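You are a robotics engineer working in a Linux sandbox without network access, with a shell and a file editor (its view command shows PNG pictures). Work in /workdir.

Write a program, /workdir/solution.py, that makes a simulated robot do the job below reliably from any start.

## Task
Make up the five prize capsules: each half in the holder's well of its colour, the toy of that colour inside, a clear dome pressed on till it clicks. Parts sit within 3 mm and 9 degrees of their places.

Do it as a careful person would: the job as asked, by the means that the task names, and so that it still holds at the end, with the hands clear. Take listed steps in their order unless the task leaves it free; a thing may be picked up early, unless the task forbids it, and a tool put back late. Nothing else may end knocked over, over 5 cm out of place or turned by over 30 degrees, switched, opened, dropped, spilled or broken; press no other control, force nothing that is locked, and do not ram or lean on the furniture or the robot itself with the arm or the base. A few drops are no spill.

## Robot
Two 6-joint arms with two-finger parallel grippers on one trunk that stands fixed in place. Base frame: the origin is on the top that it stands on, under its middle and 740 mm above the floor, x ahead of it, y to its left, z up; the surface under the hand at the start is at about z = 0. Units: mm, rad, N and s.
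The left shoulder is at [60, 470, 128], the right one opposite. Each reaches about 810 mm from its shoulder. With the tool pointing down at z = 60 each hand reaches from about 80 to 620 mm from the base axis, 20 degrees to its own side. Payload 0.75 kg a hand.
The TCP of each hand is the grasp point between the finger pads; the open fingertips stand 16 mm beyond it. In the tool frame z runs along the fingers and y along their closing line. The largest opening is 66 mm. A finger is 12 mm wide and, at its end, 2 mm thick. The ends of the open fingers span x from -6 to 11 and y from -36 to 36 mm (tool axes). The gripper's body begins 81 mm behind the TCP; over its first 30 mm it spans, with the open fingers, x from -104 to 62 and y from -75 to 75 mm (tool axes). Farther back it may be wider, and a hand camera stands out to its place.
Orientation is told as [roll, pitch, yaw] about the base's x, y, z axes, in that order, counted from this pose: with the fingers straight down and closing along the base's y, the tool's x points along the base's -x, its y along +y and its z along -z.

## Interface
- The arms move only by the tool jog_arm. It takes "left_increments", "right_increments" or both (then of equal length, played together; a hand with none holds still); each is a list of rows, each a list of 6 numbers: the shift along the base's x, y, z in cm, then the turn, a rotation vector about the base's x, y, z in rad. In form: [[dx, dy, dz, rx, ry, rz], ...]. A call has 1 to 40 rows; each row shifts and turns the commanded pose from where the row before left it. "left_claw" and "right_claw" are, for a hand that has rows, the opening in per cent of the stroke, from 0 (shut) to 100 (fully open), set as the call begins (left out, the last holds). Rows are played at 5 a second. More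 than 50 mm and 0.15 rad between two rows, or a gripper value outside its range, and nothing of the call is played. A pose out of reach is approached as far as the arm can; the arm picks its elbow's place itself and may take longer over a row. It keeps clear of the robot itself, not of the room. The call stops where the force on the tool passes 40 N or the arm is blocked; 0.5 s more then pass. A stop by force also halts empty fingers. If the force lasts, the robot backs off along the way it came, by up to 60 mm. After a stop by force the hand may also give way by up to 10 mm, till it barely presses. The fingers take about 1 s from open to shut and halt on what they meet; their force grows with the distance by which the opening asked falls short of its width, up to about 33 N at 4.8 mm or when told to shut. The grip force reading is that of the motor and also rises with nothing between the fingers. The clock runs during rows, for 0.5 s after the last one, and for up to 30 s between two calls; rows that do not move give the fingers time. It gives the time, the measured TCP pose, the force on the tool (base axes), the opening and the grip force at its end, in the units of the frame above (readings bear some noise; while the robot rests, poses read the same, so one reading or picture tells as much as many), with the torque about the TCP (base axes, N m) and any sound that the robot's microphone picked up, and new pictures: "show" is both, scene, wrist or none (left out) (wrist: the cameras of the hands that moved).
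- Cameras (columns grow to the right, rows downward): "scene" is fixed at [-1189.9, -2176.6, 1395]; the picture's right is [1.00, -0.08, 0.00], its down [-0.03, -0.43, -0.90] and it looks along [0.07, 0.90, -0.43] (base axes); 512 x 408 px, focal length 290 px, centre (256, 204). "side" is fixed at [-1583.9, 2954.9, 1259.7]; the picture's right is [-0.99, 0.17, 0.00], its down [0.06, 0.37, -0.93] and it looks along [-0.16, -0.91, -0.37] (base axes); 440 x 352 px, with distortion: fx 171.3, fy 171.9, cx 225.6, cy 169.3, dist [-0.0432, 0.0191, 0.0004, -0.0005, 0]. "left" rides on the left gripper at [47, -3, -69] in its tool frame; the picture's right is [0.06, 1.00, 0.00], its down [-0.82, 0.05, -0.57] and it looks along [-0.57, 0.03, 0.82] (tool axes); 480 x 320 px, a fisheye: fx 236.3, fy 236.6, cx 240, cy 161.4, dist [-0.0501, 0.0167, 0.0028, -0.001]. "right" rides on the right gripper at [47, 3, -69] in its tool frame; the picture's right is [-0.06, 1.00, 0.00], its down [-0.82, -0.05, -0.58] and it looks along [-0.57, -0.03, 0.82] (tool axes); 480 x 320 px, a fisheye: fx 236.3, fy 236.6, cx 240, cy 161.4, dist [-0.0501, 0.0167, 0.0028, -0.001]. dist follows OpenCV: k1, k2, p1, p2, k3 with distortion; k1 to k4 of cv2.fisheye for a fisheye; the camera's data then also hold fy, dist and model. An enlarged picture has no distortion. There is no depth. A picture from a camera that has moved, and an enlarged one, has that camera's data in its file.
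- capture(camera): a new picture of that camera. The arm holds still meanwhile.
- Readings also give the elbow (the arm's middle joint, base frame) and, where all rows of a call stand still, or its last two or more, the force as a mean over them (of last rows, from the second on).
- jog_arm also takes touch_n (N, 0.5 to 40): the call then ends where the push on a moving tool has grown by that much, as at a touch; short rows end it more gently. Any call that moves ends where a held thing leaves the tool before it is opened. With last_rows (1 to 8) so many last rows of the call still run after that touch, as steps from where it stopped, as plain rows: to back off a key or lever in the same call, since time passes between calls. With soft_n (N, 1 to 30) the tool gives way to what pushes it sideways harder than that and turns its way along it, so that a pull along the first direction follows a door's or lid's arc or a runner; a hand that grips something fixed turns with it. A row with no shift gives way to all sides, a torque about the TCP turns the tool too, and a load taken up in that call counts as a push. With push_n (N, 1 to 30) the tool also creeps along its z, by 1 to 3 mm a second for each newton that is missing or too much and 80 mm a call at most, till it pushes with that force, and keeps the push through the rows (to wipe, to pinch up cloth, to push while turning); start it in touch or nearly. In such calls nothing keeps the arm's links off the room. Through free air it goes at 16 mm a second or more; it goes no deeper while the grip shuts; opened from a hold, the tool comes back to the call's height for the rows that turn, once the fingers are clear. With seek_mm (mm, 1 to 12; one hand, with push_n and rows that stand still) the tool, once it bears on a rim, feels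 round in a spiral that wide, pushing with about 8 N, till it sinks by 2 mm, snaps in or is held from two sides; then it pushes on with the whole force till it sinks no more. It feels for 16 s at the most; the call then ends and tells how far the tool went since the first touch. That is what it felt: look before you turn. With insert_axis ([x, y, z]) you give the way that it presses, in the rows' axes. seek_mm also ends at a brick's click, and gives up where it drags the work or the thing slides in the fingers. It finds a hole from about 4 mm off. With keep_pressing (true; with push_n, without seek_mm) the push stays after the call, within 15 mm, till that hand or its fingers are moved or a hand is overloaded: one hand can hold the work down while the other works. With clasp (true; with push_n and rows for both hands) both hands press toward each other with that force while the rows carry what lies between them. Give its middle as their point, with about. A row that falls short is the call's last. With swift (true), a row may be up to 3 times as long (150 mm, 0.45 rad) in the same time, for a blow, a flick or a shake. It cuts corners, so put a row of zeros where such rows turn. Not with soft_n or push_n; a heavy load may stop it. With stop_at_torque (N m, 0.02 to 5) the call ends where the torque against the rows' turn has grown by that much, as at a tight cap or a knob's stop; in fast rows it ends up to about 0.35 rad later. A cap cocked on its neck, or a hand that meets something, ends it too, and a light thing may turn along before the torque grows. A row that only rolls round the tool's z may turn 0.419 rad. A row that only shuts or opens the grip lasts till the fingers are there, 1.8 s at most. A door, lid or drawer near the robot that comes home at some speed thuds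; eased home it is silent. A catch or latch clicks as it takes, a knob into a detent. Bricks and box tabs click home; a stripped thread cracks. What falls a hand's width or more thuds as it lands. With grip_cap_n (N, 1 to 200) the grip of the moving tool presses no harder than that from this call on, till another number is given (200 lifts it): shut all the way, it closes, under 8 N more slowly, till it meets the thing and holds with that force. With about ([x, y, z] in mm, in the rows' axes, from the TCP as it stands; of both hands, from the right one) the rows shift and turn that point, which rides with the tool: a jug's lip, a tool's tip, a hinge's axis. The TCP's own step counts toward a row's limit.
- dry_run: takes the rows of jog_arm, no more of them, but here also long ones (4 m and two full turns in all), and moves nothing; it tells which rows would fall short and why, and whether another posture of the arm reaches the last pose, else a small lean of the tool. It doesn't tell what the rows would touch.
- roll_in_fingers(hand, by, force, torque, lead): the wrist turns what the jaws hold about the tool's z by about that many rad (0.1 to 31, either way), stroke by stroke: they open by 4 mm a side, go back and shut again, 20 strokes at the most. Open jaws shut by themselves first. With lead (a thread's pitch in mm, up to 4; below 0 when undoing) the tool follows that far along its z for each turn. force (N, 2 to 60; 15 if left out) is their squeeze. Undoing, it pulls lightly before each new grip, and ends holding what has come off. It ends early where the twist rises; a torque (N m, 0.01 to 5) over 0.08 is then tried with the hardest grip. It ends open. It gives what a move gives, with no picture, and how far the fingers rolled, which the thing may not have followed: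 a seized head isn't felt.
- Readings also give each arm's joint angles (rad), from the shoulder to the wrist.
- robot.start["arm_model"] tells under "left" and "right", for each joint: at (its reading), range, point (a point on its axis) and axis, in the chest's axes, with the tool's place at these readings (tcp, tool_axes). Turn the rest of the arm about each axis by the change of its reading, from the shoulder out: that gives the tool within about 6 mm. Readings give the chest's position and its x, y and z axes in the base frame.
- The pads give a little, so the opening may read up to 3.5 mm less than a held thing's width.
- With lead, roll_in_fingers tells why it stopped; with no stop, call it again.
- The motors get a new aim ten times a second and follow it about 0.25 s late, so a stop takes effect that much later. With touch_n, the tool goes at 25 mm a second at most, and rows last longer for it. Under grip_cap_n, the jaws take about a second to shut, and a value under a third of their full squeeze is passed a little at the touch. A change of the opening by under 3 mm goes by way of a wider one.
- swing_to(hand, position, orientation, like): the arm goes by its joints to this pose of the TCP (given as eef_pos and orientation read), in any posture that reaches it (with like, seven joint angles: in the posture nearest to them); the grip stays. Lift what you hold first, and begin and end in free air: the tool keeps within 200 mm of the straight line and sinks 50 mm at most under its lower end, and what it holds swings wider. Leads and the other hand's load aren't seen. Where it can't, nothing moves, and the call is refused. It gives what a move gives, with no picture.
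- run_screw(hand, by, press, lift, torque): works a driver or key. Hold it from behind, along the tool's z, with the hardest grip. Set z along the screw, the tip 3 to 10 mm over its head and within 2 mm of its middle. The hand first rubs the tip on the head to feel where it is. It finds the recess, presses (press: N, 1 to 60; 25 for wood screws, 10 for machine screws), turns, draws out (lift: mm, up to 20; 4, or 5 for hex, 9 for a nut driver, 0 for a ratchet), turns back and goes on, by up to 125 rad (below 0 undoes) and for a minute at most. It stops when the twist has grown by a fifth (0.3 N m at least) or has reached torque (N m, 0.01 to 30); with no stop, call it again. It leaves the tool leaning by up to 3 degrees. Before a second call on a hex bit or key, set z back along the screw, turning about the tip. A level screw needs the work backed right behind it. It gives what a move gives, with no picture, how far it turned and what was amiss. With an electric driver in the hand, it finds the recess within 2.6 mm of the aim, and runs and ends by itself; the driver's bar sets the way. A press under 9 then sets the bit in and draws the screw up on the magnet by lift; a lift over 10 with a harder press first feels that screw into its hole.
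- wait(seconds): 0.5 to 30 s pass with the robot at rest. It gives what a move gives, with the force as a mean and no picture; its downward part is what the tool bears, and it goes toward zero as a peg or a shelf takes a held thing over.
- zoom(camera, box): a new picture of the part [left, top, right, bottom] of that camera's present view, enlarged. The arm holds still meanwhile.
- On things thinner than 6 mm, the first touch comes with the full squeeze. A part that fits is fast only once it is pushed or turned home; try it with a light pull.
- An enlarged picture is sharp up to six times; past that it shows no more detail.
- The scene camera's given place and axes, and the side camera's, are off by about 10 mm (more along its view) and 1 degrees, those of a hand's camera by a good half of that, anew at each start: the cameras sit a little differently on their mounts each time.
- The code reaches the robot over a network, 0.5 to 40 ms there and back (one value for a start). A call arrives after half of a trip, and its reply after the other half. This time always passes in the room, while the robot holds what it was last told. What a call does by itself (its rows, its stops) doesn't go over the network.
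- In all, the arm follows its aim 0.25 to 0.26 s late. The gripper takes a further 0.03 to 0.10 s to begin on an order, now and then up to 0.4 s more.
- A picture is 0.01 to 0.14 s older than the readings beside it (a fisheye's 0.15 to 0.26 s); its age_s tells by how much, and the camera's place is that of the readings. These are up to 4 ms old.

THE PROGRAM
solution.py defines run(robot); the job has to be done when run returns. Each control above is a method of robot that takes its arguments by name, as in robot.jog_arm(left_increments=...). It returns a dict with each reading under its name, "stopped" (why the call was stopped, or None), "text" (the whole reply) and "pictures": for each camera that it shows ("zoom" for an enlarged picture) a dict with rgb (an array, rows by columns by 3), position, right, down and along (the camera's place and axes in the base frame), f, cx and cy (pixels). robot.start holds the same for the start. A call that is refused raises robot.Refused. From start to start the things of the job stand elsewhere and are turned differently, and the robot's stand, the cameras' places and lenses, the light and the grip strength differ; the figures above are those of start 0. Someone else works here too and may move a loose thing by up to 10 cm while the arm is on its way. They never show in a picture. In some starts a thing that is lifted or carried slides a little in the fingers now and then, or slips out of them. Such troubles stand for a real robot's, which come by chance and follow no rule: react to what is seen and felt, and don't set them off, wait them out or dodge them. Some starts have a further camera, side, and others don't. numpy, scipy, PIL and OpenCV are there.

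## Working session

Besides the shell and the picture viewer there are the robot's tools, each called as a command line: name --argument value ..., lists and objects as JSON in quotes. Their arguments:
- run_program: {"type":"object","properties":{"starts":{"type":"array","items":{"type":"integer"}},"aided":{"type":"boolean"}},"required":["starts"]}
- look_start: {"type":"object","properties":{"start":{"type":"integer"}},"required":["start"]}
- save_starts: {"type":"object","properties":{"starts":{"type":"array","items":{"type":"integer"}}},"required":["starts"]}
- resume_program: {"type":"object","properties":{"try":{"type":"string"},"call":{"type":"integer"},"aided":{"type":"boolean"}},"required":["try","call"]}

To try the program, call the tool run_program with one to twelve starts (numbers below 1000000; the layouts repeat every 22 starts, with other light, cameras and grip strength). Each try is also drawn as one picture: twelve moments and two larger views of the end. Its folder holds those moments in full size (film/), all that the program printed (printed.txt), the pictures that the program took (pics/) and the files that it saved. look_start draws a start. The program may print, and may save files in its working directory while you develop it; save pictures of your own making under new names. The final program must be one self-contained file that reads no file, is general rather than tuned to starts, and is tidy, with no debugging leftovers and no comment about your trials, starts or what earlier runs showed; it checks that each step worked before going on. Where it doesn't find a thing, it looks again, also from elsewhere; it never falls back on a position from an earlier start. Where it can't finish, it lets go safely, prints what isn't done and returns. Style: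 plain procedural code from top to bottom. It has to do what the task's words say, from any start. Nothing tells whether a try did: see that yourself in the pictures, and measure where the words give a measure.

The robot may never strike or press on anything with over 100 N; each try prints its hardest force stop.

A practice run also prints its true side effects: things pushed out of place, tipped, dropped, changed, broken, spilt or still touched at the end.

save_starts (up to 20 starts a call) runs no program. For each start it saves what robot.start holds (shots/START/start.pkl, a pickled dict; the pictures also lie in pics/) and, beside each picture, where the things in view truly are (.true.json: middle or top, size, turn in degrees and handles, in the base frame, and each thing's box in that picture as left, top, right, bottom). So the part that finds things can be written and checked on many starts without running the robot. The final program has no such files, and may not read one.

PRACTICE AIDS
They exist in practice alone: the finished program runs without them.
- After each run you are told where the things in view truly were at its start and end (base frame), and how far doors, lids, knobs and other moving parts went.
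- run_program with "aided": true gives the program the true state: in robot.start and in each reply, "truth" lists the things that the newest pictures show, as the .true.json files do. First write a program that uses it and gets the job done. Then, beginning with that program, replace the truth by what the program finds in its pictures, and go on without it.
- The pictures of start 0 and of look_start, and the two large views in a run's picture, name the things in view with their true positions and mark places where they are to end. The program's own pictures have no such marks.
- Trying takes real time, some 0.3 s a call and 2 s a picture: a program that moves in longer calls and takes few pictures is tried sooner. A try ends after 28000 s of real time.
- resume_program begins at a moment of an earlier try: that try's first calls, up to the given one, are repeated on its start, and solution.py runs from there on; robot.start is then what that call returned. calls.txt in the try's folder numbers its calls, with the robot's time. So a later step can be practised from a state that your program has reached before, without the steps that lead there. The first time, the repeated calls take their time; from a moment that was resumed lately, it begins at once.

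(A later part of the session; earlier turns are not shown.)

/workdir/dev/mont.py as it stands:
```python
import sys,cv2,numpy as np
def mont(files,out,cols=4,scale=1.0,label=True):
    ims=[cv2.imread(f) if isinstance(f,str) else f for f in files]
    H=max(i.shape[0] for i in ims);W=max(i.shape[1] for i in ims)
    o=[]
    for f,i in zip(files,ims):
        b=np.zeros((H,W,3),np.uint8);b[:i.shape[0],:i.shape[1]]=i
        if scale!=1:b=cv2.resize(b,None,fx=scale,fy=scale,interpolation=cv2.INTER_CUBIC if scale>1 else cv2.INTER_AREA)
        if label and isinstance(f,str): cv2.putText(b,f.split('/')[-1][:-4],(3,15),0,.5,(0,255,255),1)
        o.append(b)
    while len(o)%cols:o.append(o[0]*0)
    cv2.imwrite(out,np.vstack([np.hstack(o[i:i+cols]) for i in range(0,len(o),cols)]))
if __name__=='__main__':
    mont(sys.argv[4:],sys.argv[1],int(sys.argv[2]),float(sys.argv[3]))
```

View /workdir/v/a.png

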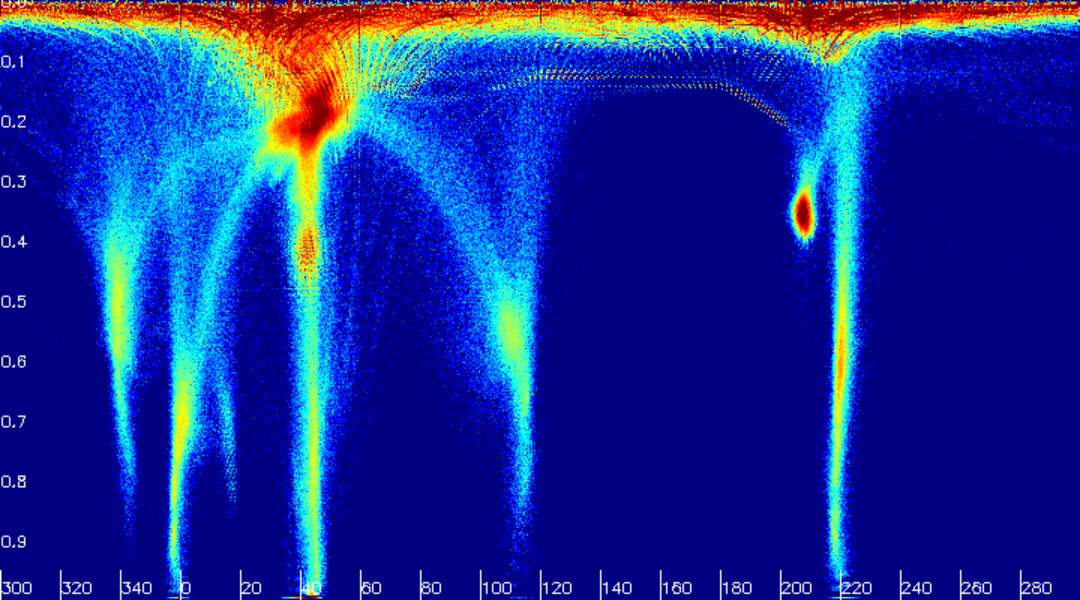

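```bash
cd /workdir; cat > dev/vis.py <<'E'
import numpy as np, cv2, pickle
from scipy.spatial.transform import Rotation as Rot
from scipy.optimize import least_squares
R0=np.diag([-1.,1,-1])
HUES={'red':(-9,11,.5),'yellow':(34,56,.55),'green':(90,130,.38),'blue':(212,230,.44),'pink':(-36,-11,.33)}
def rot(v): return cv2.Rodrigues(np.asarray(v,float))[0]
def rotvec(R): return cv2.Rodrigues(np.ascontiguousarray(R))[0].ravel()
def pose(R,p):
    T=np.eye(4);T[:3,:3]=R;T[:3,3]=p;return T
def inv(T): return pose(T[:3,:3].T,-T[:3,:3].T@T[:3,3])
def app(T,P): return np.asarray(P)@T[:3,:3].T+T[:3,3]
def cam_pose(c):
    U,_,Vt=np.linalg.svd(np.array([c['right'],c['down'],c['along']]).T)
    return pose(U@Vt,c['position'])
def tool_pose(o,h): return pose(Rot.from_euler('xyz',o[h+'_orientation']).as_matrix()@R0,o[h+'_eef_pos'])
def pix(c,q):
    if 'dist' not in c: return q[...,:2]/np.maximum(q[...,2:],1e-3)*c['f']+[c['cx'],c['cy']]
    r=np.hypot(q[...,0],q[...,1])+1e-9;t=np.arctan2(r,q[...,2]);k=c['dist']
    td=t*(1+k[0]*t**2+k[1]*t**4+k[2]*t**6+k[3]*t**8)
    return q[...,:2]*(td/r)[...,None]*[c['f'],c['fy']]+[c['cx'],c['cy']]
def rays(c,uv):
    m=(np.asarray(uv,float)-[c['cx'],c['cy']])/[c['f'],c.get('fy',c['f'])]
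    if 'dist' not in c:
        d=np.concatenate([m,np.ones(m.shape[:-1]+(1,))],-1);return d/np.linalg.norm(d,axis=-1,keepdims=True)
    td=np.linalg.norm(m,axis=-1)+1e-9;t=td.copy();k=c['dist']
    for i in range(8): t=td/(1+k[0]*t**2+k[1]*t**4+k[2]*t**6+k[3]*t**8)
    return np.concatenate([m*(np.sin(t)/td)[...,None],np.cos(t)[...,None]],-1)
def sample(im,uv):
    uv=np.asarray(uv,np.float32)
    return cv2.remap(im,np.ascontiguousarray(uv[...,0]),np.ascontiguousarray(uv[...,1]),cv2.INTER_LINEAR,borderMode=cv2.BORDER_CONSTANT,borderValue=(np.nan,)*4)
def table_colour(rgb):
    reg=rgb[10:115,90:390].reshape(-1,3).astype(np.float32)
    lum=reg.mean(1); sat=(reg.max(1)-reg.min(1))/(reg.max(1)+1)
    return np.median(reg[(sat<.25)&(lum<np.percentile(lum,70))],0)
def masks(im):
    hsv=cv2.cvtColor(np.nan_to_num(im).astype(np.float32),cv2.COLOR_RGB2HSV);h=(hsv[...,0]+60)%360-60
    return {k:(h>a)&(h<b)&(hsv[...,1]>s)&(hsv[...,2]>.45) for k,(a,b,s) in HUES.items()}
E
cat > dev/hfit.py <<'E'
import sys; sys.path.insert(0,'/workdir/dev')
from vis import *
COL=['red','yellow','green','blue','pink']
G=dict(s=65.,r=28.5,zr=27.,zt=26.5)
def hmodel(G,n=48):
    a=np.arange(n)*2*np.pi/n
    P=[];N=[];K=[]
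    for i in range(5):
        nn=np.c_[np.cos(a),np.sin(a),0*a]
        P.append(nn*G['r']+[(i-2)*G['s'],0,G['zr']]);N.append(nn);K+= [i]*n
    for sy in(1,-1):
        x=np.linspace(-165,165,45);P.append(np.c_[x,0*x+45*sy,0*x+G['zt']]);N.append(np.tile([0,sy,0.],(45,1)));K+=[5]*45
        y=np.linspace(-40,40,14);P.append(np.c_[0*y+170*sy,y,0*y+G['zt']]);N.append(np.tile([sy,0,0.],(14,1)));K+=[5]*14
    return np.vstack(P),np.vstack(N),np.array(K)
def measure(c,im,T,G,reach):
    P,N,K=hmodel(G)
    q=app(T,P);u=pix(c,q);tan=pix(c,app(T,P+np.cross([0,0,1],N)*.1))-u;out=pix(c,app(T,P+N*.1))-u
    n=np.c_[-tan[:,1],tan[:,0]];n/=np.linalg.norm(n,axis=1)[:,None]+1e-9;n*=np.sign((n*out).sum(1))[:,None]
    t=np.arange(-reach-2,reach+2.1,.5)
    pr=sample(im,u[:,None]+t[None,:,None]*n[:,None])
    w=pr.min(2);sg=np.where(K<5,1,-1)[:,None]
    g=(w[:,2:]-w[:,:-2])*sg
    M=masks(pr)
    cream=w>1.15
    ins=np.zeros(w.shape,bool);outs=ins.copy()
    for i in range(5): ins[K==i]=M[COL[i]][K==i];outs[K==i]=cream[K==i]
    ins[K==5]=cream[K==5];outs[K==5]=(w>.6)[K==5]
    okk=ins[:,:-8]&outs[:,8:]
    g=np.nan_to_num(g[:,3:-3]);gm=g*okk
    j=np.clip(gm.argmax(1),1,g.shape[1]-2);i=np.arange(len(P))
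    a,b,cc=g[i,j-1],g[i,j],g[i,j+1]
    ok=(gm[i,j]>.08)&(b>=a)&(b>=cc)&(q[:,2]>20)
    d=t[4:-4][j]+.25*(a-cc)/np.minimum(a-2*b+cc,-1e-6)
    return ok,u+d[:,None]*n,n
def delta(x,T): return T@pose(rot(x[:3]),x[3:6])
def fit(c,im,T,G,reaches=(8,4,2,2)):
    P,N,K=hmodel(G)
    for r in reaches:
        ok,e,n=measure(c,im,T,G,r)
        if ok.sum()<40: return None
        f=lambda x:((pix(c,app(delta(x,T),P[ok]))-e[ok])*n[ok]).sum(1)
        s=least_squares(f,np.zeros(6),loss='cauchy',f_scale=r/6,x_scale=[.01]*3+[1]*3)
        T=delta(s.x,T)
    return T,ok,e,n,s.fun
def coarse(c,im,C,Hw):
    # shift in holder plane
    T=inv(C)@Hw
    xs=np.arange(-220,221,2.);ys=np.arange(-90,91,2.)
    X,Y=np.meshgrid(xs,ys);top=sample(im,pix(c,app(T,np.dstack([X,Y,0*X+27]))))
    M=masks(top);best=(-1,)
    for yaw in np.radians([-6,-3,0,3,6]):
      for sc in (.92,1,1.08):
        S=0
        for i,k in enumerate(COL):
            cx=(i-2)*65*sc*np.cos(yaw);cy=(i-2)*65*sc*np.sin(yaw)
            t=(abs(np.hypot(X-cx,Y-cy)-26*sc)<3.5)[22:-22,22:-22].astype(np.float32)
            S=S+cv2.matchTemplate(M[k].astype(np.float32),t,cv2.TM_CCORR)
        j=np.unravel_index(S.argmax(),S.shape)
        if S[j]>best[0]: best=(S[j],yaw,sc,(j[1]-22)*2,(j[0]-22)*2)
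    _,yaw,sc,dx,dy=best
    T=T@pose(rot([0,0,yaw]),[dx,dy,0]);m=app(T,[0,0,27.]);T[:3,3]+=m/sc-m
    return T,best
if __name__=='__main__':
  for run in sys.argv[1:]:
    L=pickle.load(open(f'/workdir/runs/{run}/log.pkl','rb'))
    H=[t for t in L[0]['truth'] if t['name']=='capsule holder'][0]
    Hw=pose(rot([0,0,np.radians(H['yaw'])]),H['centre'][:2]+[0])
    tc={h:table_colour(L[0]['pictures'][h]['rgb']) for h in('left','right')}
    out=[]
    for o in L[1:]:
        if not o.get('pictures'): continue
        if 'zoom' in o['pictures']: c=o['pictures']['zoom'];h=o['hand'];st=o['state']
        else: h=o['cmd'][0];c=o['pictures'][h];st=o
        rgb=c['rgb'].astype(np.float32);lum=rgb.mean(2);n=rgb/tc[h];sat=(n.max(2)-n.min(2))/(n.max(2)+1e-3)
        k=np.median(n[(sat<.1)&(n.mean(2)>.6)&(n.mean(2)<1.5)]);im=n/k
        C=cam_pose(c);T,b=coarse(c,im,C,Hw);r=fit(c,im,T,G)
        if r is None: print('fail',o.get('name'));continue
        T,ok,e,nn,res=r
        Ct=Hw@inv(T);Tt=Ct@inv(C)@tool_pose(st,h);Tr=tool_pose(st,h)
        out.append(dict(h=h,name=o.get('name'),c={a:b for a,b in c.items() if a!='rgb'},T=T,ok=ok,e=e,n=nn,C=C,Hw=Hw,st={a:b for a,b in st.items() if a not in('pictures','truth')},rms=np.median(abs(res))))
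        if run.endswith('t0') and o.get('name'): print(h,o.get('name'),ok.sum(),round(np.median(abs(res)),2),np.round(Tt[:3,3]-Tr[:3,3],1),np.round(np.degrees(rotvec(Tt[:3,:3]@Tr[:3,:3].T)),2),st[h+'_joint angles'])
    pickle.dump((out,L[0]['arm_model']),open(f'/workdir/dev/{run}.fit','wb'))
E
time python3 dev/hfit.py 005_start0 005_start5 005_start13
```

```text
right right1 127 0.26 [-7.3  1.7  0.1] [ 2.28 -1.29 -1.25] [1.258, 0.822, 0.0, 0.824, -0.133, 1.129, 0.379]
right right2 258 0.32 [-6.9  2.4  0.7] [ 1.73 -0.46 -1.47] [1.272, 0.346, 0.0, 1.264, -0.087, 1.161, 0.267]
right right3 249 0.4 [-2.2  1.3 -2.5] [ 1.86 -0.08 -1.23] [1.121, 0.41, 0.0, 1.403, 0.024, 1.33, -0.539]
right right4 71 0.09 [-7.1  6.2  1.5] [ 1.   -1.47 -1.53] [0.953, 0.194, 0.0, 1.852, -0.059, 0.925, 0.361]
right right5 162 0.26 [-10.8   3.6  -0.8] [ 1.53 -3.79 -1.43] [1.052, 0.532, 0.0, 1.3, 0.038, 1.112, -0.08]
right right6 120 0.15 [-2.3  8.6  1.5] [ 0.73  3.26 -1.61] [1.07, 0.536, 0.0, 1.293, -0.072, 1.121, 0.407]
right right7 218 0.24 [-5.   6.2 -4.1] [ 1.74 -1.64 -1.08] [1.042, 0.206, 0.0, 1.623, 0.005, 1.131, 0.049]
right right8 268 0.2 [-2.7  5.   1.9] [ 1.15  0.64 -1.57] [0.991, 0.113, 0.0, 1.592, -0.089, 1.077, 0.267]
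right right9 242 0.27 [-2.1  6.6 -2.2] [ 1.51 -0.6  -1.32] [1.086, 0.297, 0.0, 1.581, 0.016, 1.262, 0.115]
right right10 247 0.42 [14.6  8.5 -5.3] [ 0.54  5.17 -2.12] [0.953, 0.456, 0.0, 1.007, 0.012, 1.672, 0.356]
right right11 96 0.16 [-6.3 10.3 -5. ] [ 1.25 -3.78 -1.34] [1.075, 0.171, 0.0, 1.805, -0.108, 1.011, 0.588]
right right12 233 0.42 [ 4.2  5.9 -3.3] [ 1.15  3.25 -1.89] [1.004, 0.319, 0.0, 1.276, 0.042, 1.155, -0.061]
right right13 217 0.33 [-4.8  3.5 -1.9] [ 2.61 -0.99 -0.1 ] [1.236, 0.284, 0.0, 1.555, -0.216, 0.977, 0.59]
right right14 185 0.25 [-3.   4.7 -6.3] [ 2.94 -1.82  0.56] [1.246, 0.054, 0.0, 1.859, -0.251, 0.909, 0.674]
right right15 141 0.28 [-3.8  4.   3.8] [ 1.42  1.03 -2.05] [1.253, 0.874, 0.0, 0.721, -0.093, 1.368, 0.52]
right right16 251 0.33 [-5.3  1.  -2.9] [ 2.46 -0.35 -1.23] [1.145, 0.267, 0.0, 1.374, -0.051, 1.127, 0.164]
right right17 221 0.27 [-4.6  4.5 -5.9] [ 2.28 -1.74 -1.04] [1.129, 0.185, 0.0, 1.442, -0.08, 1.346, 0.457]
right right18 63 0.38 [-1.9  6.7 -6.9] [ 3.12 -3.85 -0.8 ] [1.033, 0.155, 0.0, 1.895, -0.007, 1.084, 1.108]
right right19 172 0.23 [-12.3   4.3  -1.3] [ 1.7  -3.67 -1.8 ] [1.086, 0.572, 0.0, 1.028, -0.054, 1.349, 0.325]
right right20 83 0.15 [-9.2  9.8 -0.8] [ 1.11 -3.12 -1.23] [0.915, 0.106, 0.0, 2.046, -0.007, 0.606, 0.045]
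right right21 218 0.36 [ 0.3  1.9 -1.5] [ 1.79  1.32 -2.13] [1.063, 0.613, 0.0, 0.757, -0.031, 1.576, 0.216]
right right22 207 0.3 [-3.7  3.4  0.3] [ 2.3 -0.2  0.1] [1.271, 0.483, 0.0, 1.478, -0.166, 0.831, 0.445]
right right23 150 0.3 [-5.7 -0.5 -0.1] [ 1.24 -1.62 -1.54] [1.185, 0.77, 0.0, 0.894, 0.023, 1.491, -0.48]
right right24 181 0.23 [-6.6  5.1  1.9] [ 0.76 -1.43 -1.79] [1.141, 0.607, 0.0, 1.194, 0.01, 1.363, 0.384]
right right25 283 0.33 [-7.8  2.4 -3.4] [ 1.5  -2.03 -1.73] [1.084, 0.443, 0.0, 1.26, 0.017, 1.464, -0.38]
right right26 138 0.17 [-7.7  4.3  2.6] [ 1.35 -0.27 -1.16] [1.033, 0.182, 0.0, 1.913, -0.058, 0.668, 0.175]
left left1 116 0.17 [-7.4 -9.4  6.6] [-3.63  4.99  6.59] [0.948, 0.363, 0.0, 1.576, 0.005, 1.213, 0.421]
left left2 176 0.34 [-3.1 -4.8  7.1] [-5.61  7.43  5.67] [1.019, 0.278, 0.0, 1.532, 0.003, 1.354, 0.834]
left left3 170 0.41 [-4.   6.8  2.4] [-6.54  5.71  4.27] [1.145, 0.246, 0.0, 1.62, -0.075, 0.906, 0.213]
left left4 111 0.18 [1.2 1.8 8.4] [-5.68 12.46  6.69] [1.04, 0.45, 0.0, 1.489, -0.021, 1.012, 0.152]
left left5 134 0.27 [-8.8 -3.4  3.4] [-6.33  4.    7.19] [0.894, -0.173, 0.0, 2.295, -0.031, 0.829, 0.169]
left left6 225 0.42 [10.1 -9.8 -1.6] [-6.96 10.84  4.53] [0.778, 0.134, 0.0, 1.497, 0.007, 1.515, 0.251]
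left left7 250 0.35 [-18.7  -6.2  -4.1] [-8.24  1.03  3.9 ] [0.822, 0.072, 0.0, 1.59, 0.002, 1.496, 0.796]
left left8 158 0.33 [-14.1  -9.9  -8.8] [-7.73  1.28  4.87] [0.887, -0.126, 0.0, 2.011, 0.007, 1.271, 0.25]
left left9 132 0.25 [-7.7  3.5  6.4] [-7.11  0.2   6.78] [0.951, 0.283, 0.0, 1.765, 0.007, 0.71, 0.01]
left left10 108 0.25 [-1.2  3.7  2.6] [-5.54  7.07  5.59] [1.145, 0.524, 0.0, 1.377, -0.265, 0.929, 0.717]
left left11 144 0.33 [-4.  -9.4  1.5] [-6.65  5.34  7.23] [0.888, 0.08, 0.0, 2.026, 0.01, 1.044, 0.145]
left left12 214 0.35 [-4.1 -6.5  7.9] [-5.46  7.19  6.05] [1.014, 0.096, 0.0, 1.751, 0.0, 1.299, 1.047]
left left13 93 0.25 [-0.1  2.9  6.9] [-5.39 10.62  5.23] [1.166, 0.693, 0.0, 1.072, -0.108, 1.216, 0.607]
left left14 123 0.36 [-2.1 -5.7  8.1] [-5.37 10.49  6.26] [1.0, 0.454, 0.0, 1.492, 0.003, 1.208, 0.543]
left left15 133 0.37 [ -1.7 -11.3  -4.3] [-6.86  3.03  6.26] [0.899, -0.075, 0.0, 2.211, 0.005, 1.012, 0.436]
left left16 137 0.3 [ 5.  -1.7  2.3] [-6.55 14.98  6.73] [0.97, 0.506, 0.0, 1.379, -0.002, 1.258, 1.129]
left left17 145 0.26 [ 5.8 -3.1  2.3] [-6.76 13.63  6.64] [0.915, 0.37, 0.0, 1.52, -0.003, 1.264, 0.97]
left left18 223 0.24 [-9.7  0.7  4.5] [-5.22  5.7   5.51] [1.166, 0.197, 0.0, 1.646, -0.024, 1.122, 0.171]
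left left19 275 0.37 [-18.9  -6.   -3.7] [-9.08  0.01  4.11] [0.702, -0.251, 0.0, 1.988, 0.031, 1.018, -0.068]
left left20 135 0.19 [-3.7 -7.9  7.5] [-6.2   4.97  6.95] [0.696, 0.007, 0.0, 2.009, 0.031, 0.929, -0.075]
left left21 181 0.3 [-0.5 -7.4  5.7] [-5.92  8.7   5.76] [0.942, 0.328, 0.0, 1.567, -0.002, 1.248, 0.859]
left left22 129 0.27 [-3.8 -2.8  7.1] [-5.24  6.92  7.48] [0.967, 0.12, 0.0, 1.888, -0.044, 0.955, 0.234]
left left23 155 0.39 [-2.8  3.1 -1.4] [-6.86  3.85  5.28] [1.065, 0.157, 0.0, 1.871, -0.136, 0.745, 0.347]
left left24 121 0.37 [-4.8  2.  10. ] [-4.75  8.36  5.46] [1.166, 0.56, 0.0, 1.189, 0.012, 1.41, -0.485]
left left25 128 0.32 [ 1.  -1.4  9.3] [-4.75 10.85  5.87] [1.117, 0.686, 0.0, 1.068, -0.009, 1.395, 1.236]
left left26 183 0.26 [-10.9   2.5  -0.4] [-5.57  6.09  5.81] [1.15, -0.161, 0.0, 2.108, -0.295, 0.899, 0.782]
real	1m20.141s
user	1m19.626s
sys	0m0.481s
```

```bash
cd /workdir; cat > dev/geo.py <<'E'
from hfit import *
from scipy.sparse import lil_matrix
V=[]
for run in ['005_start0','005_start5','005_start13']:
    V+=[v for v in pickle.load(open(f'/workdir/dev/{run}.fit','rb'))[0] if v['name'] and v['ok'].sum()>170]
V=V[::2];print(len(V))
def res(x):
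    g=dict(s=x[0],r=x[1],zr=27,zt=x[2]);P,N,K=hmodel(g)
    out=[]
    for i,v in enumerate(V):
        ok=v['ok'];T=delta(x[6+6*i:12+6*i],v['T'])
        out.append(((pix(v['c'],app(T,P[ok]))+x[4:6]*0-v['e'][ok])*v['n'][ok]).sum(1)+x[3]*np.where(K[ok]<5,-1,1))
    return np.concatenate(out)
x=np.r_[65,28.5,26.5,0,0,0,np.zeros(6*len(V))]
n=len(res(x));S=lil_matrix((n,len(x)));S[:,:4]=1;k=0
for i,v in enumerate(V): m=v['ok'].sum();S[k:k+m,6+6*i:12+6*i]=1;k+=m
s=least_squares(res,x,jac_sparsity=S,loss='soft_l1',f_scale=.2,x_scale='jac',max_nfev=60)
print(s.x[:6],np.median(abs(s.fun)))
P,N,K=hmodel(G);KK=np.concatenate([np.arange(len(K))[v['ok']] for v in V])
for k in range(5): print(k,[round(np.median(s.fun[(KK>=k*48+a)&(KK<k*48+a+12)]),2) for a in range(0,48,12)])
for a,b in((240,285),(285,299),(299,344),(344,358)): print(np.percentile(s.fun[(KK>=a)&(KK<b)],[10,50,90]))
E
cd dev; time python3 geo.py
```

```text
40
[6.57735424e+01 3.00869274e+01 2.67199067e+01 5.21804590e-02
 0.00000000e+00 0.00000000e+00] 0.10193680661397983
0 [np.float64(0.0), np.float64(0.05), np.float64(0.04), np.float64(0.0)]
1 [np.float64(-0.06), np.float64(0.0), np.float64(-0.01), np.float64(-0.05)]
2 [np.float64(-0.06), np.float64(-0.07), np.float64(-0.13), np.float64(-0.06)]
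3 [np.float64(0.02), np.float64(0.04), np.float64(-0.02), np.float64(0.01)]
4 [np.float64(0.01), np.float64(0.08), np.float64(0.06), np.float64(0.03)]
[-0.23516253 -0.0303285   0.18337858]
[-0.0653104   0.08078429  0.24852584]
[-0.21747775  0.00684547  0.19465117]
[-0.38225354 -0.06250976  0.21328084]
real	0m1.134s
user	0m1.215s
sys	0m0.077s
```

```bash
cd /workdir/dev; sed -i 's/^G=dict.*/G=dict(s=66.,r=30.1,zr=27.,zt=26.6)/; s/(i-2)\*65\*sc/(i-2)*66*sc/g; s/-26\*sc/-27.5*sc/' hfit.py; sed -i 's/np.r_\[65,28.5,26.5/np.r_[66,30.1,26.6/; s/max_nfev=60/max_nfev=200,ftol=1e-12,xtol=1e-12/' geo.py; python3 hfit.py 005_start0 005_start5 005_start13 | cut -c1-70 | sed -n '1,12p;27,38p'; python3 geo.py
```

```text
right right1 184 0.16 [-7.3  3.9  3.8] [ 1.61  0.09 -1.51] [1.258, 0.8
right right2 295 0.11 [-5.7  3.8  5.8] [ 1.4   0.52 -1.67] [1.272, 0.3
right right3 281 0.11 [-4.8  0.   4. ] [ 0.92 -0.07 -1.71] [1.121, 0.4
right right4 97 0.1 [-6.7  5.9  3. ] [ 0.8  -0.74 -1.57] [0.953, 0.194
right right5 209 0.14 [-6.   2.5  3.2] [ 1.19  0.43 -1.56] [1.052, 0.5
right right6 202 0.1 [-6.   5.6  3.1] [ 1.09 -0.2  -1.61] [1.07, 0.536
right right7 235 0.13 [-5.1  3.1  3.5] [ 1.21 -0.01 -1.54] [1.042, 0.2
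right right8 310 0.12 [-4.7  4.1  2.4] [ 1.46  0.   -1.54] [0.991, 0.1
right right9 249 0.11 [-5.7  3.8  4.3] [ 0.88 -0.32 -1.69] [1.086, 0.2
right right10 271 0.11 [-7.9  5.1  3.1] [ 0.75 -2.02 -2.07] [0.953, 0.
right right11 125 0.1 [-6.2  6.3  3.6] [ 1.1  -0.73 -1.5 ] [1.075, 0.1
right right12 254 0.15 [-4.3  1.5  2. ] [ 1.45  0.39 -1.68] [1.004, 0.
left left1 228 0.2 [-6.8 -3.9  7.6] [-6.07  5.59  6.44] [0.948, 0.363,
left left2 240 0.12 [-7.3 -4.5  7.9] [-5.92  6.12  5.38] [1.019, 0.278
left left3 245 0.16 [-4.2  3.2  7.8] [-5.41  6.88  5.53] [1.145, 0.246
left left4 186 0.19 [-4.   1.1  8.5] [-5.91  6.89  6.32] [1.04, 0.45, 
left left5 173 0.18 [-8.7 -3.4  5.1] [-6.26  4.6   7.42] [0.894, -0.17
left left6 263 0.09 [-8.7 -5.2  6.3] [-7.41  4.69  4.08] [0.778, 0.134
left left7 325 0.11 [-7.6 -6.3  6.3] [-7.17  4.92  4.24] [0.822, 0.072
left left8 179 0.11 [-11.5  -7.6   6.8] [-6.5   5.18  5.96] [0.887, -0
left left9 194 0.19 [-1.9  4.2  8.2] [-6.28  4.85  7.03] [0.951, 0.283
left left10 191 0.22 [-3.3  4.2  3.7] [-5.44  6.51  5.57] [1.145, 0.52
left left11 188 0.17 [-9.  -5.6  6.6] [-6.07  4.55  7.51] [0.888, 0.08
left left12 289 0.12 [-8.9 -5.7  7. ] [-5.9   5.58  5.66] [1.014, 0.09
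66
[65.97288148 30.42746007 26.79298986  0.11349546  0.          0.        ] 0.10855936743669821
0 [np.float64(-0.02), np.float64(-0.01), np.float64(-0.03), np.float64(-0.02)]
1 [np.float64(-0.08), np.float64(-0.02), np.float64(-0.03), np.float64(-0.05)]
2 [np.float64(-0.06), np.float64(-0.06), np.float64(-0.08), np.float64(-0.02)]
3 [np.float64(0.08), np.float64(0.06), np.float64(0.02), np.float64(0.08)]
4 [np.float64(0.05), np.float64(0.12), np.float64(0.15), np.float64(0.1)]
[-0.21704777  0.0106982   0.18830635]
[-0.22372943 -0.03213819  0.15175357]
[-0.26697899 -0.01024078  0.21268637]
[-0.23457418  0.01650701  0.24764654]
```

```bash
cd /workdir/dev; sed -i 's/^G=dict.*/G=dict(s=66.,r=30.45,zr=27.,zt=26.8)/' hfit.py; python3 hfit.py 005_start0 005_start5 005_start13 >/dev/null
cat > kin.py <<'E'
from vis import *
J=[0,1,3,4,5,6]
def model(am,h):
    m=am[h]
    return dict(at=np.array(m['at'])[J],P=np.array(m['point'])[J]+[0,0,128],A=np.array([a/np.linalg.norm(a) for a in np.array(m['axis'])[J]]),T=pose(Rot.from_matrix(np.array(m['tool_axes']).T).as_matrix(),np.array(m['tcp'])+[0,0,128]))
def fk(m,q,full=False):
    T=np.eye(4);P=[];A=[]
    for a,p,d in zip(m['A'],m['P'],q-m['at']):
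        P.append(app(T,p));A.append(T[:3,:3]@a)
        R=rot(a*d);T=T@pose(R,p-R@p)
    return (T@m['T'],np.array(P),np.array(A)) if full else T@m['T']
def jac(m,q):
    T,P,A=fk(m,q,True);return T,np.vstack([np.cross(A,T[:3,3]-P).T,A.T])
def ik(m,T,q):
    q=np.array(q,float)
    for i in range(20):
        U,Jm=jac(m,q);e=np.r_[T[:3,3]-U[:3,3],rotvec(T[:3,:3]@U[:3,:3].T)]
        if abs(e[:3]).max()<1e-3 and abs(e[3:]).max()<1e-6:break
        q+=np.linalg.solve(Jm,e)
    return q
def grav(m,q):
    T,P,A=fk(m,q,True)
    coms=[(1,(P[1]+P[2])/2,.8),(2,(P[2]+P[4])/2,.7),(4,P[4]+T[:3,2]*90,.8)]
    return np.array([sum(A[j]@np.cross(c-P[j],[0,0,-9.81*w])/1000 for k,c,w in coms if k>=j) for j in range(6)])
E
cat > cal.py <<'E'
from hfit import *
from kin import *
np.set_printoptions(precision=2,suppress=True,linewidth=200)
P,N,K=hmodel(G)
for run in ['005_start0','005_start5','005_start13']:
    V,am=pickle.load(open(f'/workdir/dev/{run}.fit','rb'))
    for h in('right','left'):
        m=model(am,h);W=[v for v in V if v['h']==h and v['name'] and v['ok'].sum()>150]
        for v in W:
            v['Tr']=tool_pose(v['st'],h);q=np.array(v['st'][h+'_joint angles'])[J];v['q']=ik(m,v['Tr'],q);v['dq']=v['q']-q
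            v['X']=inv(v['Tr'])@v['C'];v['g']=grav(m,v['q'])
            v['qc']=ik(m,pose(Rot.from_euler('xyz',v['st']['cmd'][2]).as_matrix()@R0,v['st']['cmd'][1]),q)
            Tt=v['Hw']@inv(v['T'])@inv(v['X']);v['qt']=ik(m,Tt,v['q'])
        print(run,h,'fk-vs-reading mrad',np.abs([v['dq'] for v in W]).max(0)*1000,'mount',W[0]['X'][:3,3],np.std([v['X'][:3,3] for v in W],0))
        def cam(x,v):
            q=v['q']+x[:6]+x[15:21]*(v['g'])+x[21:27]*np.tanh((v['qc']-v['q'])/.001)
            return fk(m,q)@pose(rot(x[6:9]),x[9:12])@v['X']
        def Hw(x,v): return v['Hw']@pose(rot([0,0,x[12]]),[x[13],x[14],0])
        for name,use in(('off',(1,0,0)),('off+grav',(1,1,0)),('off+grav+lash',(1,1,1))):
            sig=np.r_[[.1]*6,[.02]*3,[5]*3,.006,.3,.3,[.02*use[1]+1e-7]*6,[.02*use[2]+1e-7]*6]
            def res(x):
                out=[x/sig]
                for v in W:
                    D=inv(v['T'])@inv(cam(x,v))@Hw(x,v)
                    mid=app(inv(v['T'])@inv(v['X']),[0,0,0]);mid[2]=27
                    out.append(np.r_[(app(D,mid)-mid)/.7,rotvec(D[:3,:3])/.005])
                return np.concatenate(out)
            s=least_squares(res,np.zeros(27),x_scale=sig,loss='soft_l1');r=s.fun[27:].reshape(-1,6)
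            print('  ',name,'rms mm',r[:,:3].std(0)*.7,'deg',np.degrees(r[:,3:].std(0)*.005))
        x=s.x;print('   off',np.degrees(x[:6]),'mount',np.degrees(x[6:9]),x[9:12],'grav deg/Nm',np.degrees(x[15:21]),'lash',np.degrees(x[21:27]))
E
python3 cal.py
```

```text
005_start0 right fk-vs-reading mrad [1.48 1.61 3.76 1.55 2.41 2.22] mount [ 47.23   2.48 -68.22] [0.21 0.2  0.12]
   off rms mm [0.41 0.54 0.98] deg [0.63 0.13 0.09]
   off+grav rms mm [0.36 0.42 0.93] deg [0.63 0.13 0.08]
   off+grav+lash rms mm [0.35 0.43 0.89] deg [0.63 0.14 0.08]
   off [ 0.62  0.25  0.08 -0.6  -0.44  1.84] mount [-0.3  -0.58  0.07] [ 2.61  4.98 -4.59] grav deg/Nm [-0.   -0.   -0.1   1.09 -0.57  0.  ] lash [-0.2   0.02 -0.02  0.02 -0.06  0.01]
005_start0 left fk-vs-reading mrad [1.5  1.88 2.15 1.75 2.29 2.51] mount [ 45.68  -2.72 -68.35] [0.27 0.49 0.18]
   off rms mm [0.37 0.33 0.54] deg [0.16 0.06 0.06]
   off+grav rms mm [0.48 0.35 0.51] deg [0.18 0.12 0.07]
   off+grav+lash rms mm [0.47 0.35 0.5 ] deg [0.18 0.12 0.07]
   off [-2.39 -1.62  1.39  7.93 -1.48  0.99] mount [ 0.47 -0.24 -0.04] [ 0.95 -2.92 -2.88] grav deg/Nm [ 0.    0.05 -0.03  0.26 -0.46  0.  ] lash [-0.    0.01 -0.02  0.03 -0.    0.  ]
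005_start5 right fk-vs-reading mrad [1.59 1.68 3.87 2.18 2.95 2.26] mount [ 46.52   2.28 -67.94] [0.18 0.24 0.12]
   off rms mm [0.28 0.34 0.53] deg [0.21 0.18 0.04]
   off+grav rms mm [0.38 0.27 0.45] deg [0.19 0.12 0.05]
   off+grav+lash rms mm [0.36 0.28 0.42] deg [0.19 0.11 0.05]
   off [ 0.2   0.49  0.35 -0.64  0.89 -0.22] mount [-0.1   0.21 -0.01] [-1.41 -3.78  2.74] grav deg/Nm [-0.   -0.03 -0.31  0.26 -0.32  0.  ] lash [-0.02  0.01  0.03  0.05  0.03  0.  ]
005_start5 left fk-vs-reading mrad [1.67 1.33 2.32 2.78 3.38 3.27] mount [ 48.17  -1.58 -68.48] [0.75 0.27 0.17]
   off rms mm [0.28 0.24 0.28] deg [0.14 0.11 0.05]
   off+grav rms mm [0.23 0.22 0.25] deg [0.14 0.11 0.04]
   off+grav+lash rms mm [0.23 0.22 0.25] deg [0.14 0.11 0.04]
   off [-1.19  0.02  0.56  2.79  0.84 -0.73] mount [-0.28 -0.42  0.03] [ 2.9   2.09 -4.67] grav deg/Nm [ 0.   -0.02 -0.2   0.03 -0.15  0.  ] lash [-0.01  0.01  0.   -0.01  0.01  0.  ]
005_start13 right fk-vs-reading mrad [1.21 2.58 3.67 2.23 1.74 1.78] mount [ 47.24   3.36 -67.53] [0.25 0.18 0.13]
   off rms mm [0.36 0.64 1.  ] deg [0.39 0.14 0.09]
   off+grav rms mm [0.38 0.6  0.97] deg [0.39 0.15 0.09]
   off+grav+lash rms mm [0.36 0.62 0.92] deg [0.4  0.14 0.08]
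   off [-0.28 -0.79  0.17  0.68  0.02  3.11] mount [-0.84 -0.74  0.11] [ 6.43  3.41 -2.45] grav deg/Nm [-0.    0.05 -0.08  0.85 -0.21  0.  ] lash [ 0.06 -0.03 -0.04 -0.03 -0.01  0.05]
005_start13 left fk-vs-reading mrad [1.32 1.59 2.86 2.71 2.71 3.14] mount [ 48.88  -2.78 -68.87] [0.32 0.74 0.39]
   off rms mm [0.23 0.31 0.42] deg [0.13 0.12 0.09]
   off+grav rms mm [0.21 0.36 0.42] deg [0.15 0.15 0.09]
   off+grav+lash rms mm [0.2  0.36 0.43] deg [0.14 0.15 0.1 ]
   off [ 1.55  0.03  0.07 -1.26 -2.07  1.71] mount [ 0.14 -0.65 -0.07] [ 2.01  0.23 -7.4 ] grav deg/Nm [-0.    0.04 -0.05  0.29 -0.15 -0.  ] lash [ 0.02  0.01  0.01  0.03  0.   -0.01]
```

```bash
cd /workdir/dev; cat > fr.py <<'E'
from kin import *
np.set_printoptions(precision=1,suppress=True,linewidth=200)
import sys
for run in ['005_start0','005_start5','005_start13']:
  L=pickle.load(open(f'/workdir/runs/{run}/log.pkl','rb'))
  for h in('right','left'):
    m=model(L[0]['arm_model'],h);prev=None;D=[]
    for o in L[1:]:
        if 'cmd' not in o or o['cmd'][0]!=h: continue
        q0=np.array(o[h+'_joint angles'])[J];q=ik(m,tool_pose(o,h),q0)
        qc=ik(m,pose(Rot.from_euler('xyz',o['cmd'][2]).as_matrix()@R0,o['cmd'][1]),q0)
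        if prev is not None:
            if o['tag']=='small' and run.endswith('t5') and h=='right': print('dqc',(qc-prev[0])*1e3,'dq',(q-prev[1])*1e3,'lag',(qc-q)*1e3)
            if o['tag']=='view': D.append(np.r_[q-prev[1],qc-q])
        prev=qc,q
    D=np.array(D)*1e3
    print(run,h)
    for j in range(6):
        a=D[D[:,j]>20,6+j];b=D[D[:,j]<-20,6+j]
        print('   j',j,'up %.1f +- %.1f   down %.1f +- %.1f'%(a.mean(),a.std(),b.mean(),b.std()))
E
python3 fr.py
```

```text
005_start0 right
   j 0 up 7.3 +- 3.5   down 6.1 +- 3.5
   j 1 up 14.8 +- 7.7   down -5.5 +- 10.6
   j 2 up 2.7 +- 7.4   down -15.7 +- 15.4
   j 3 up -17.9 +- 9.4   down -17.9 +- 8.0
   j 4 up -4.8 +- 13.5   down -9.1 +- 4.3
   j 5 up 15.5 +- 10.2   down 11.6 +- 6.8
005_start0 left
   j 0 up 4.6 +- 2.3   down 2.6 +- 3.6
   j 1 up 12.3 +- 4.3   down -6.7 +- 5.3
   j 2 up -0.9 +- 5.6   down -24.5 +- 8.6
   j 3 up -9.3 +- 3.5   down -7.3 +- 8.8
   j 4 up 5.7 +- 8.6   down -4.2 +- 8.3
   j 5 up 7.0 +- 7.3   down 7.5 +- 7.4
dqc [  0.    3.9  10.8  -0.  -14.6   0. ] dq [-0.   4.9 -0.5  0.5 -6.4 -0.3] lag [  4.6   2.9   7.2 -18.  -17.8   3.3]
dqc [ -0.    4.1  10.4  -0.  -14.5   0. ] dq [ -0.3   2.1   7.5  -0.6 -14.9  -1.4] lag [  4.9   4.8  10.1 -17.4 -17.4   4.8]
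dqc [ -0.    4.3  10.1  -0.  -14.4   0. ] dq [ -0.    4.1   8.6   0.1 -12.8  -0.3] lag [  5.    5.   11.6 -17.4 -19.    5. ]
dqc [ -0.    4.5   9.7  -0.  -14.3   0. ] dq [ -0.1   4.2  13.    0.1 -17.2  -0.4] lag [  5.1   5.3   8.4 -17.5 -16.1   5.4]
dqc [ -0.    4.8   9.4  -0.  -14.2   0. ] dq [ -0.1   4.2  10.    0.1 -14.2   1.6] lag [  5.2   5.9   7.7 -17.6 -16.1   3.8]
dqc [ -0.    5.    9.1  -0.  -14.1   0. ] dq [ -0.    5.    8.1   0.1 -13.   -0.3] lag [  5.2   6.    8.7 -17.6 -17.1   4.1]
dqc [-0.  -5.  -9.1  0.  14.1 -0. ] dq [-0.6 -0.5  1.2  0.7  4.7 -0.7] lag [  5.9   1.5  -1.5 -18.3  -7.7   4.8]
dqc [-0.  -4.8 -9.4  0.  14.2 -0. ] dq [ 1.2  0.9 -7.  -1.  17.2 -0.3] lag [  4.7  -4.2  -4.  -17.3 -10.8   5.1]
dqc [-0.  -4.5 -9.7  0.  14.3 -0. ] dq [-0.6 -1.1 -7.9  1.2 12.3  0.4] lag [  5.3  -7.7  -5.8 -18.5  -8.8   4.7]
dqc [ -0.   -4.3 -10.1   0.   14.4  -0. ] dq [ 0.   0.3 -8.2  0.1 15.3 -0.7] lag [  5.2 -12.3  -7.7 -18.5  -9.7   5.4]
dqc [  0.   -4.1 -10.4   0.   14.5  -0. ] dq [  0.3   0.8 -13.   -0.6  14.1  -0.3] lag [  4.9 -17.2  -5.1 -17.9  -9.3   5.7]
dqc [  0.   -3.9 -10.8   0.   14.6  -0. ] dq [  0.1  -1.3 -11.5   0.4  15.    0.2] lag [  4.9 -19.8  -4.3 -18.3  -9.7   5.4]
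dqc [ -0.    7.9  21.2  -0.  -29.1   0. ] dq [  0.5  -0.7   6.8  -1.2 -20.9   1.3] lag [  4.4 -11.1  10.1 -17.2 -18.    4.1]
dqc [  0.    8.9  19.8  -0.  -28.7   0. ] dq [ -0.8   0.6  18.2   0.5 -28.   -0.4] lag [  5.2  -2.8  11.7 -17.6 -18.6   4.5]
dqc [ -0.    9.8  18.5  -0.  -28.2   0. ] dq [ -0.5  -0.2  24.5   1.  -31.3  -2.3] lag [  5.6   7.2   5.7 -18.6 -15.6   6.8]
dqc [-2.5  3.  -5.  -0.   2.  -2.5] dq [ 0.5  1.3  1.9 -0.5 -1.4  0.6] lag [  2.6   8.8  -1.2 -18.1 -12.2   3.7]
dqc [-2.5  3.  -5.  -0.   2.  -2.5] dq [-3.1  4.1 -0.6  0.2 -0.3 -2.2] lag [  3.2   7.7  -5.6 -18.3  -9.9   3.3]
dqc [-2.5  3.  -5.  -0.   2.  -2.5] dq [-2.6  4.  -2.8 -1.1  2.7 -3.2] lag [  3.2   6.7  -7.9 -17.2 -10.6   4. ]
dqc [-2.5  3.  -5.1 -0.   2.  -2.5] dq [-2.8  2.3 -3.5  0.5 -0.7 -1.9] lag [  3.5   7.5  -9.5 -17.7  -7.8   3.4]
dqc [-2.5  3.1 -5.1 -0.   2.1 -2.5] dq [-2.2  5.  -7.7 -0.1  2.8 -4.1] lag [  3.2   5.5  -6.8 -17.6  -8.5   5.1]
dqc [-2.5  3.1 -5.2 -0.   2.1 -2.5] dq [-3.1  1.3 -1.9 -0.   0.6 -3.1] lag [  3.8   7.2 -10.1 -17.6  -7.1   5.6]
dqc [ 2.5 -3.1  5.2  0.  -2.1  2.5] dq [-0.   0.4 -1.  -0.   0.6 -0. ] lag [  6.3   3.7  -4.  -17.6  -9.7   8.1]
dqc [ 2.5 -3.1  5.1  0.  -2.1  2.5] dq [ 0.   0.1  0.2  0.  -0.3 -0. ] lag [  8.8   0.6   1.  -17.6 -11.5  10.6]
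dqc [ 2.5 -3.   5.1  0.  -2.   2.5] dq [ 1.3  0.2  0.1  0.  -0.3  1.3] lag [ 10.   -2.6   6.  -17.6 -13.3  11.8]
dqc [ 2.5 -3.   5.   0.  -2.   2.5] dq [ 3.1 -1.1  2.2  0.  -1.2  3. ] lag [  9.4  -4.5   8.8 -17.7 -14.2  11.3]
dqc [ 2.5 -3.   5.   0.  -2.   2.5] dq [ 0.5  0.2  7.3  0.6 -2.2  0.3] lag [ 11.4  -7.7   6.5 -18.3 -14.   13.5]
dqc [ 2.5 -3.   5.   0.  -2.   2.5] dq [3.7 1.1 3.1 0.4 2.  3.6] lag [ 10.3 -11.8   8.3 -18.7 -18.   12.4]
dqc [ 1.8  4.1 -6.8  0.   2.7  1.8] dq [ 1.6  0.5  0.3  0.  -0.8  1.6] lag [ 10.5  -8.1   1.2 -18.8 -14.5  12.6]
dqc [ 1.8  4.1 -6.9  0.   2.8  1.8] dq [ 2.4 -0.2 -0.7  0.1  0.9  2.4] lag [  9.9  -3.8  -5.  -18.8 -12.6  12.1]
dqc [ 1.8  4.1 -6.9  0.   2.8  1.8] dq [ 3.2 -1.3  0.4 -0.9 -3.5  3.3] lag [  8.6   1.7 -12.4 -17.9  -6.3  10.6]
dqc [ 1.8  4.2 -7.   0.   2.8  1.8] dq [  1.    0.9 -12.3  -0.2   4.2   0.1] lag [  9.4   5.   -7.  -17.8  -7.6  12.3]
dqc [ 1.8  4.2 -7.   0.   2.8  1.8] dq [ 2.6  3.6 -7.8  0.   4.1  2.6] lag [  8.6   5.5  -6.3 -17.8  -8.9  11.4]
dqc [ 1.8  4.2 -7.1  0.   2.9  1.8] dq [ 2.8  5.4 -6.6  0.   1.2  2.8] lag [  7.6   4.4  -6.8 -17.8  -7.2  10.4]
dqc [-1.8 -4.2  7.1 -0.  -2.9 -1.8] dq [ 0.1  0.2 -0.6 -0.   0.5  0.1] lag [  5.7  -0.    0.9 -17.8 -10.5   8.5]
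dqc [-1.8 -4.2  7.  -0.  -2.8 -1.8] dq [-0.2  1.6 -2.3  0.5  2.9  0.7] lag [  4.1  -5.8  10.3 -18.3 -16.3   6. ]
dqc [-1.8 -4.2  7.  -0.  -2.8 -1.8] dq [-0.1 -1.8 11.4  0.3 -6.4 -0.2] lag [  2.4  -8.1   5.8 -18.5 -12.6   4.4]
dqc [-1.8 -4.1  6.9 -0.  -2.8 -1.8] dq [-1.   0.9  0.6 -0.5  0.4 -0.9] lag [  1.6 -13.2  12.1 -18.  -15.9   3.5]
dqc [-1.8 -4.1  6.9 -0.  -2.8 -1.8] dq [-3.3  0.7  6.8  0.4 -1.2 -3.4] lag [  3.1 -18.   12.2 -18.4 -17.4   5. ]
dqc [-1.8 -4.1  6.8 -0.  -2.7 -1.8] dq [-0.8 -1.1  7.8  0.2 -3.6 -0.9] lag [  2.  -21.   11.2 -18.6 -16.6   4.1]
005_start5 right
   j 0 up 6.3 +- 3.3   down 2.5 +- 3.5
   j 1 up 6.5 +- 6.3   down -13.9 +- 4.7
   j 2 up 1.8 +- 7.1   down -12.0 +- 8.3
   j 3 up -12.1 +- 7.6   down -16.7 +- 7.6
   j 4 up 1.1 +- 5.2   down -5.6 +- 7.6
   j 5 up 10.5 +- 8.0   down 8.3 +- 5.9
005_start5 left
   j 0 up 8.9 +- 4.1   down 4.9 +- 4.0
   j 1 up 11.3 +- 4.5   down -10.6 +- 6.0
   j 2 up -0.6 +- 7.7   down -17.5 +- 9.6
   j 3 up -17.1 +- 4.9   down -15.6 +- 12.0
   j 4 up -3.9 +- 9.8   down -0.8 +- 6.9
   j 5 up 17.4 +- 11.6   down 12.4 +- 5.9
005_start13 right
   j 0 up 7.5 +- 2.7   down 3.9 +- 4.6
   j 1 up 14.1 +- 7.1   down -3.8 +- 9.0
   j 2 up -1.3 +- 12.3   down -16.3 +- 10.6
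   j 3 up -19.3 +- 10.9   down -23.3 +- 7.3
   j 4 up -8.5 +- 14.3   down -7.0 +- 6.6
   j 5 up 18.7 +- 11.6   down 12.5 +- 7.8
005_start13 left
   j 0 up -1.4 +- 5.7   down -7.0 +- 5.1
   j 1 up 15.4 +- 7.3   down 3.4 +- 12.4
   j 2 up 1.3 +- 5.2   down -16.9 +- 11.7
   j 3 up 0.3 +- 8.4   down 8.2 +- 7.4
   j 4 up 0.2 +- 8.7   down -8.8 +- 8.4
   j 5 up -5.4 +- 8.2   down -4.9 +- 6.6
```

```bash
cd /workdir/dev; cat > fin.py <<'E'
from vis import *
from mont import mont
ims=[]
for run in ['005_start0','005_start5','005_start13']:
  L=pickle.load(open(f'/workdir/runs/{run}/log.pkl','rb'))
  for h in('right','left'):
    Z=[o['pictures']['zoom'] for o in L[1:] if o.get('hand')==h]
    M=np.percentile([z['rgb'] for z in Z],85,axis=0).astype(np.uint8)
    print(run,h,Z[0]['f'],Z[0]['cx'],Z[0]['cy'])
    ims.append(cv2.resize(M[150:330,100:380,::-1],None,fx=3,fy=3,interpolation=cv2.INTER_CUBIC))
mont(ims,'/workdir/v/a.png',2)
im=cv2.imread('/workdir/runs/004_start22/g2.png');im1=cv2.imread('/workdir/runs/004_start22/g1.png')
g=lambda i:cv2.resize((255*(i[80:400,100:420]/255.)**.6).astype(np.uint8),None,fx=3,fy=3,interpolation=cv2.INTER_CUBIC)
mont([g(im1),g(im)],'/workdir/v/b.png',2)
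E
python3 fin.py
```

```text
005_start0 right 181.8 239.8 242.9
005_start0 left 181.8 239.8 242.9
005_start5 right 181.8 239.8 242.9
005_start5 left 181.8 239.8 242.9
005_start13 right 181.8 239.8 242.9
005_start13 left 181.8 239.8 242.9
```

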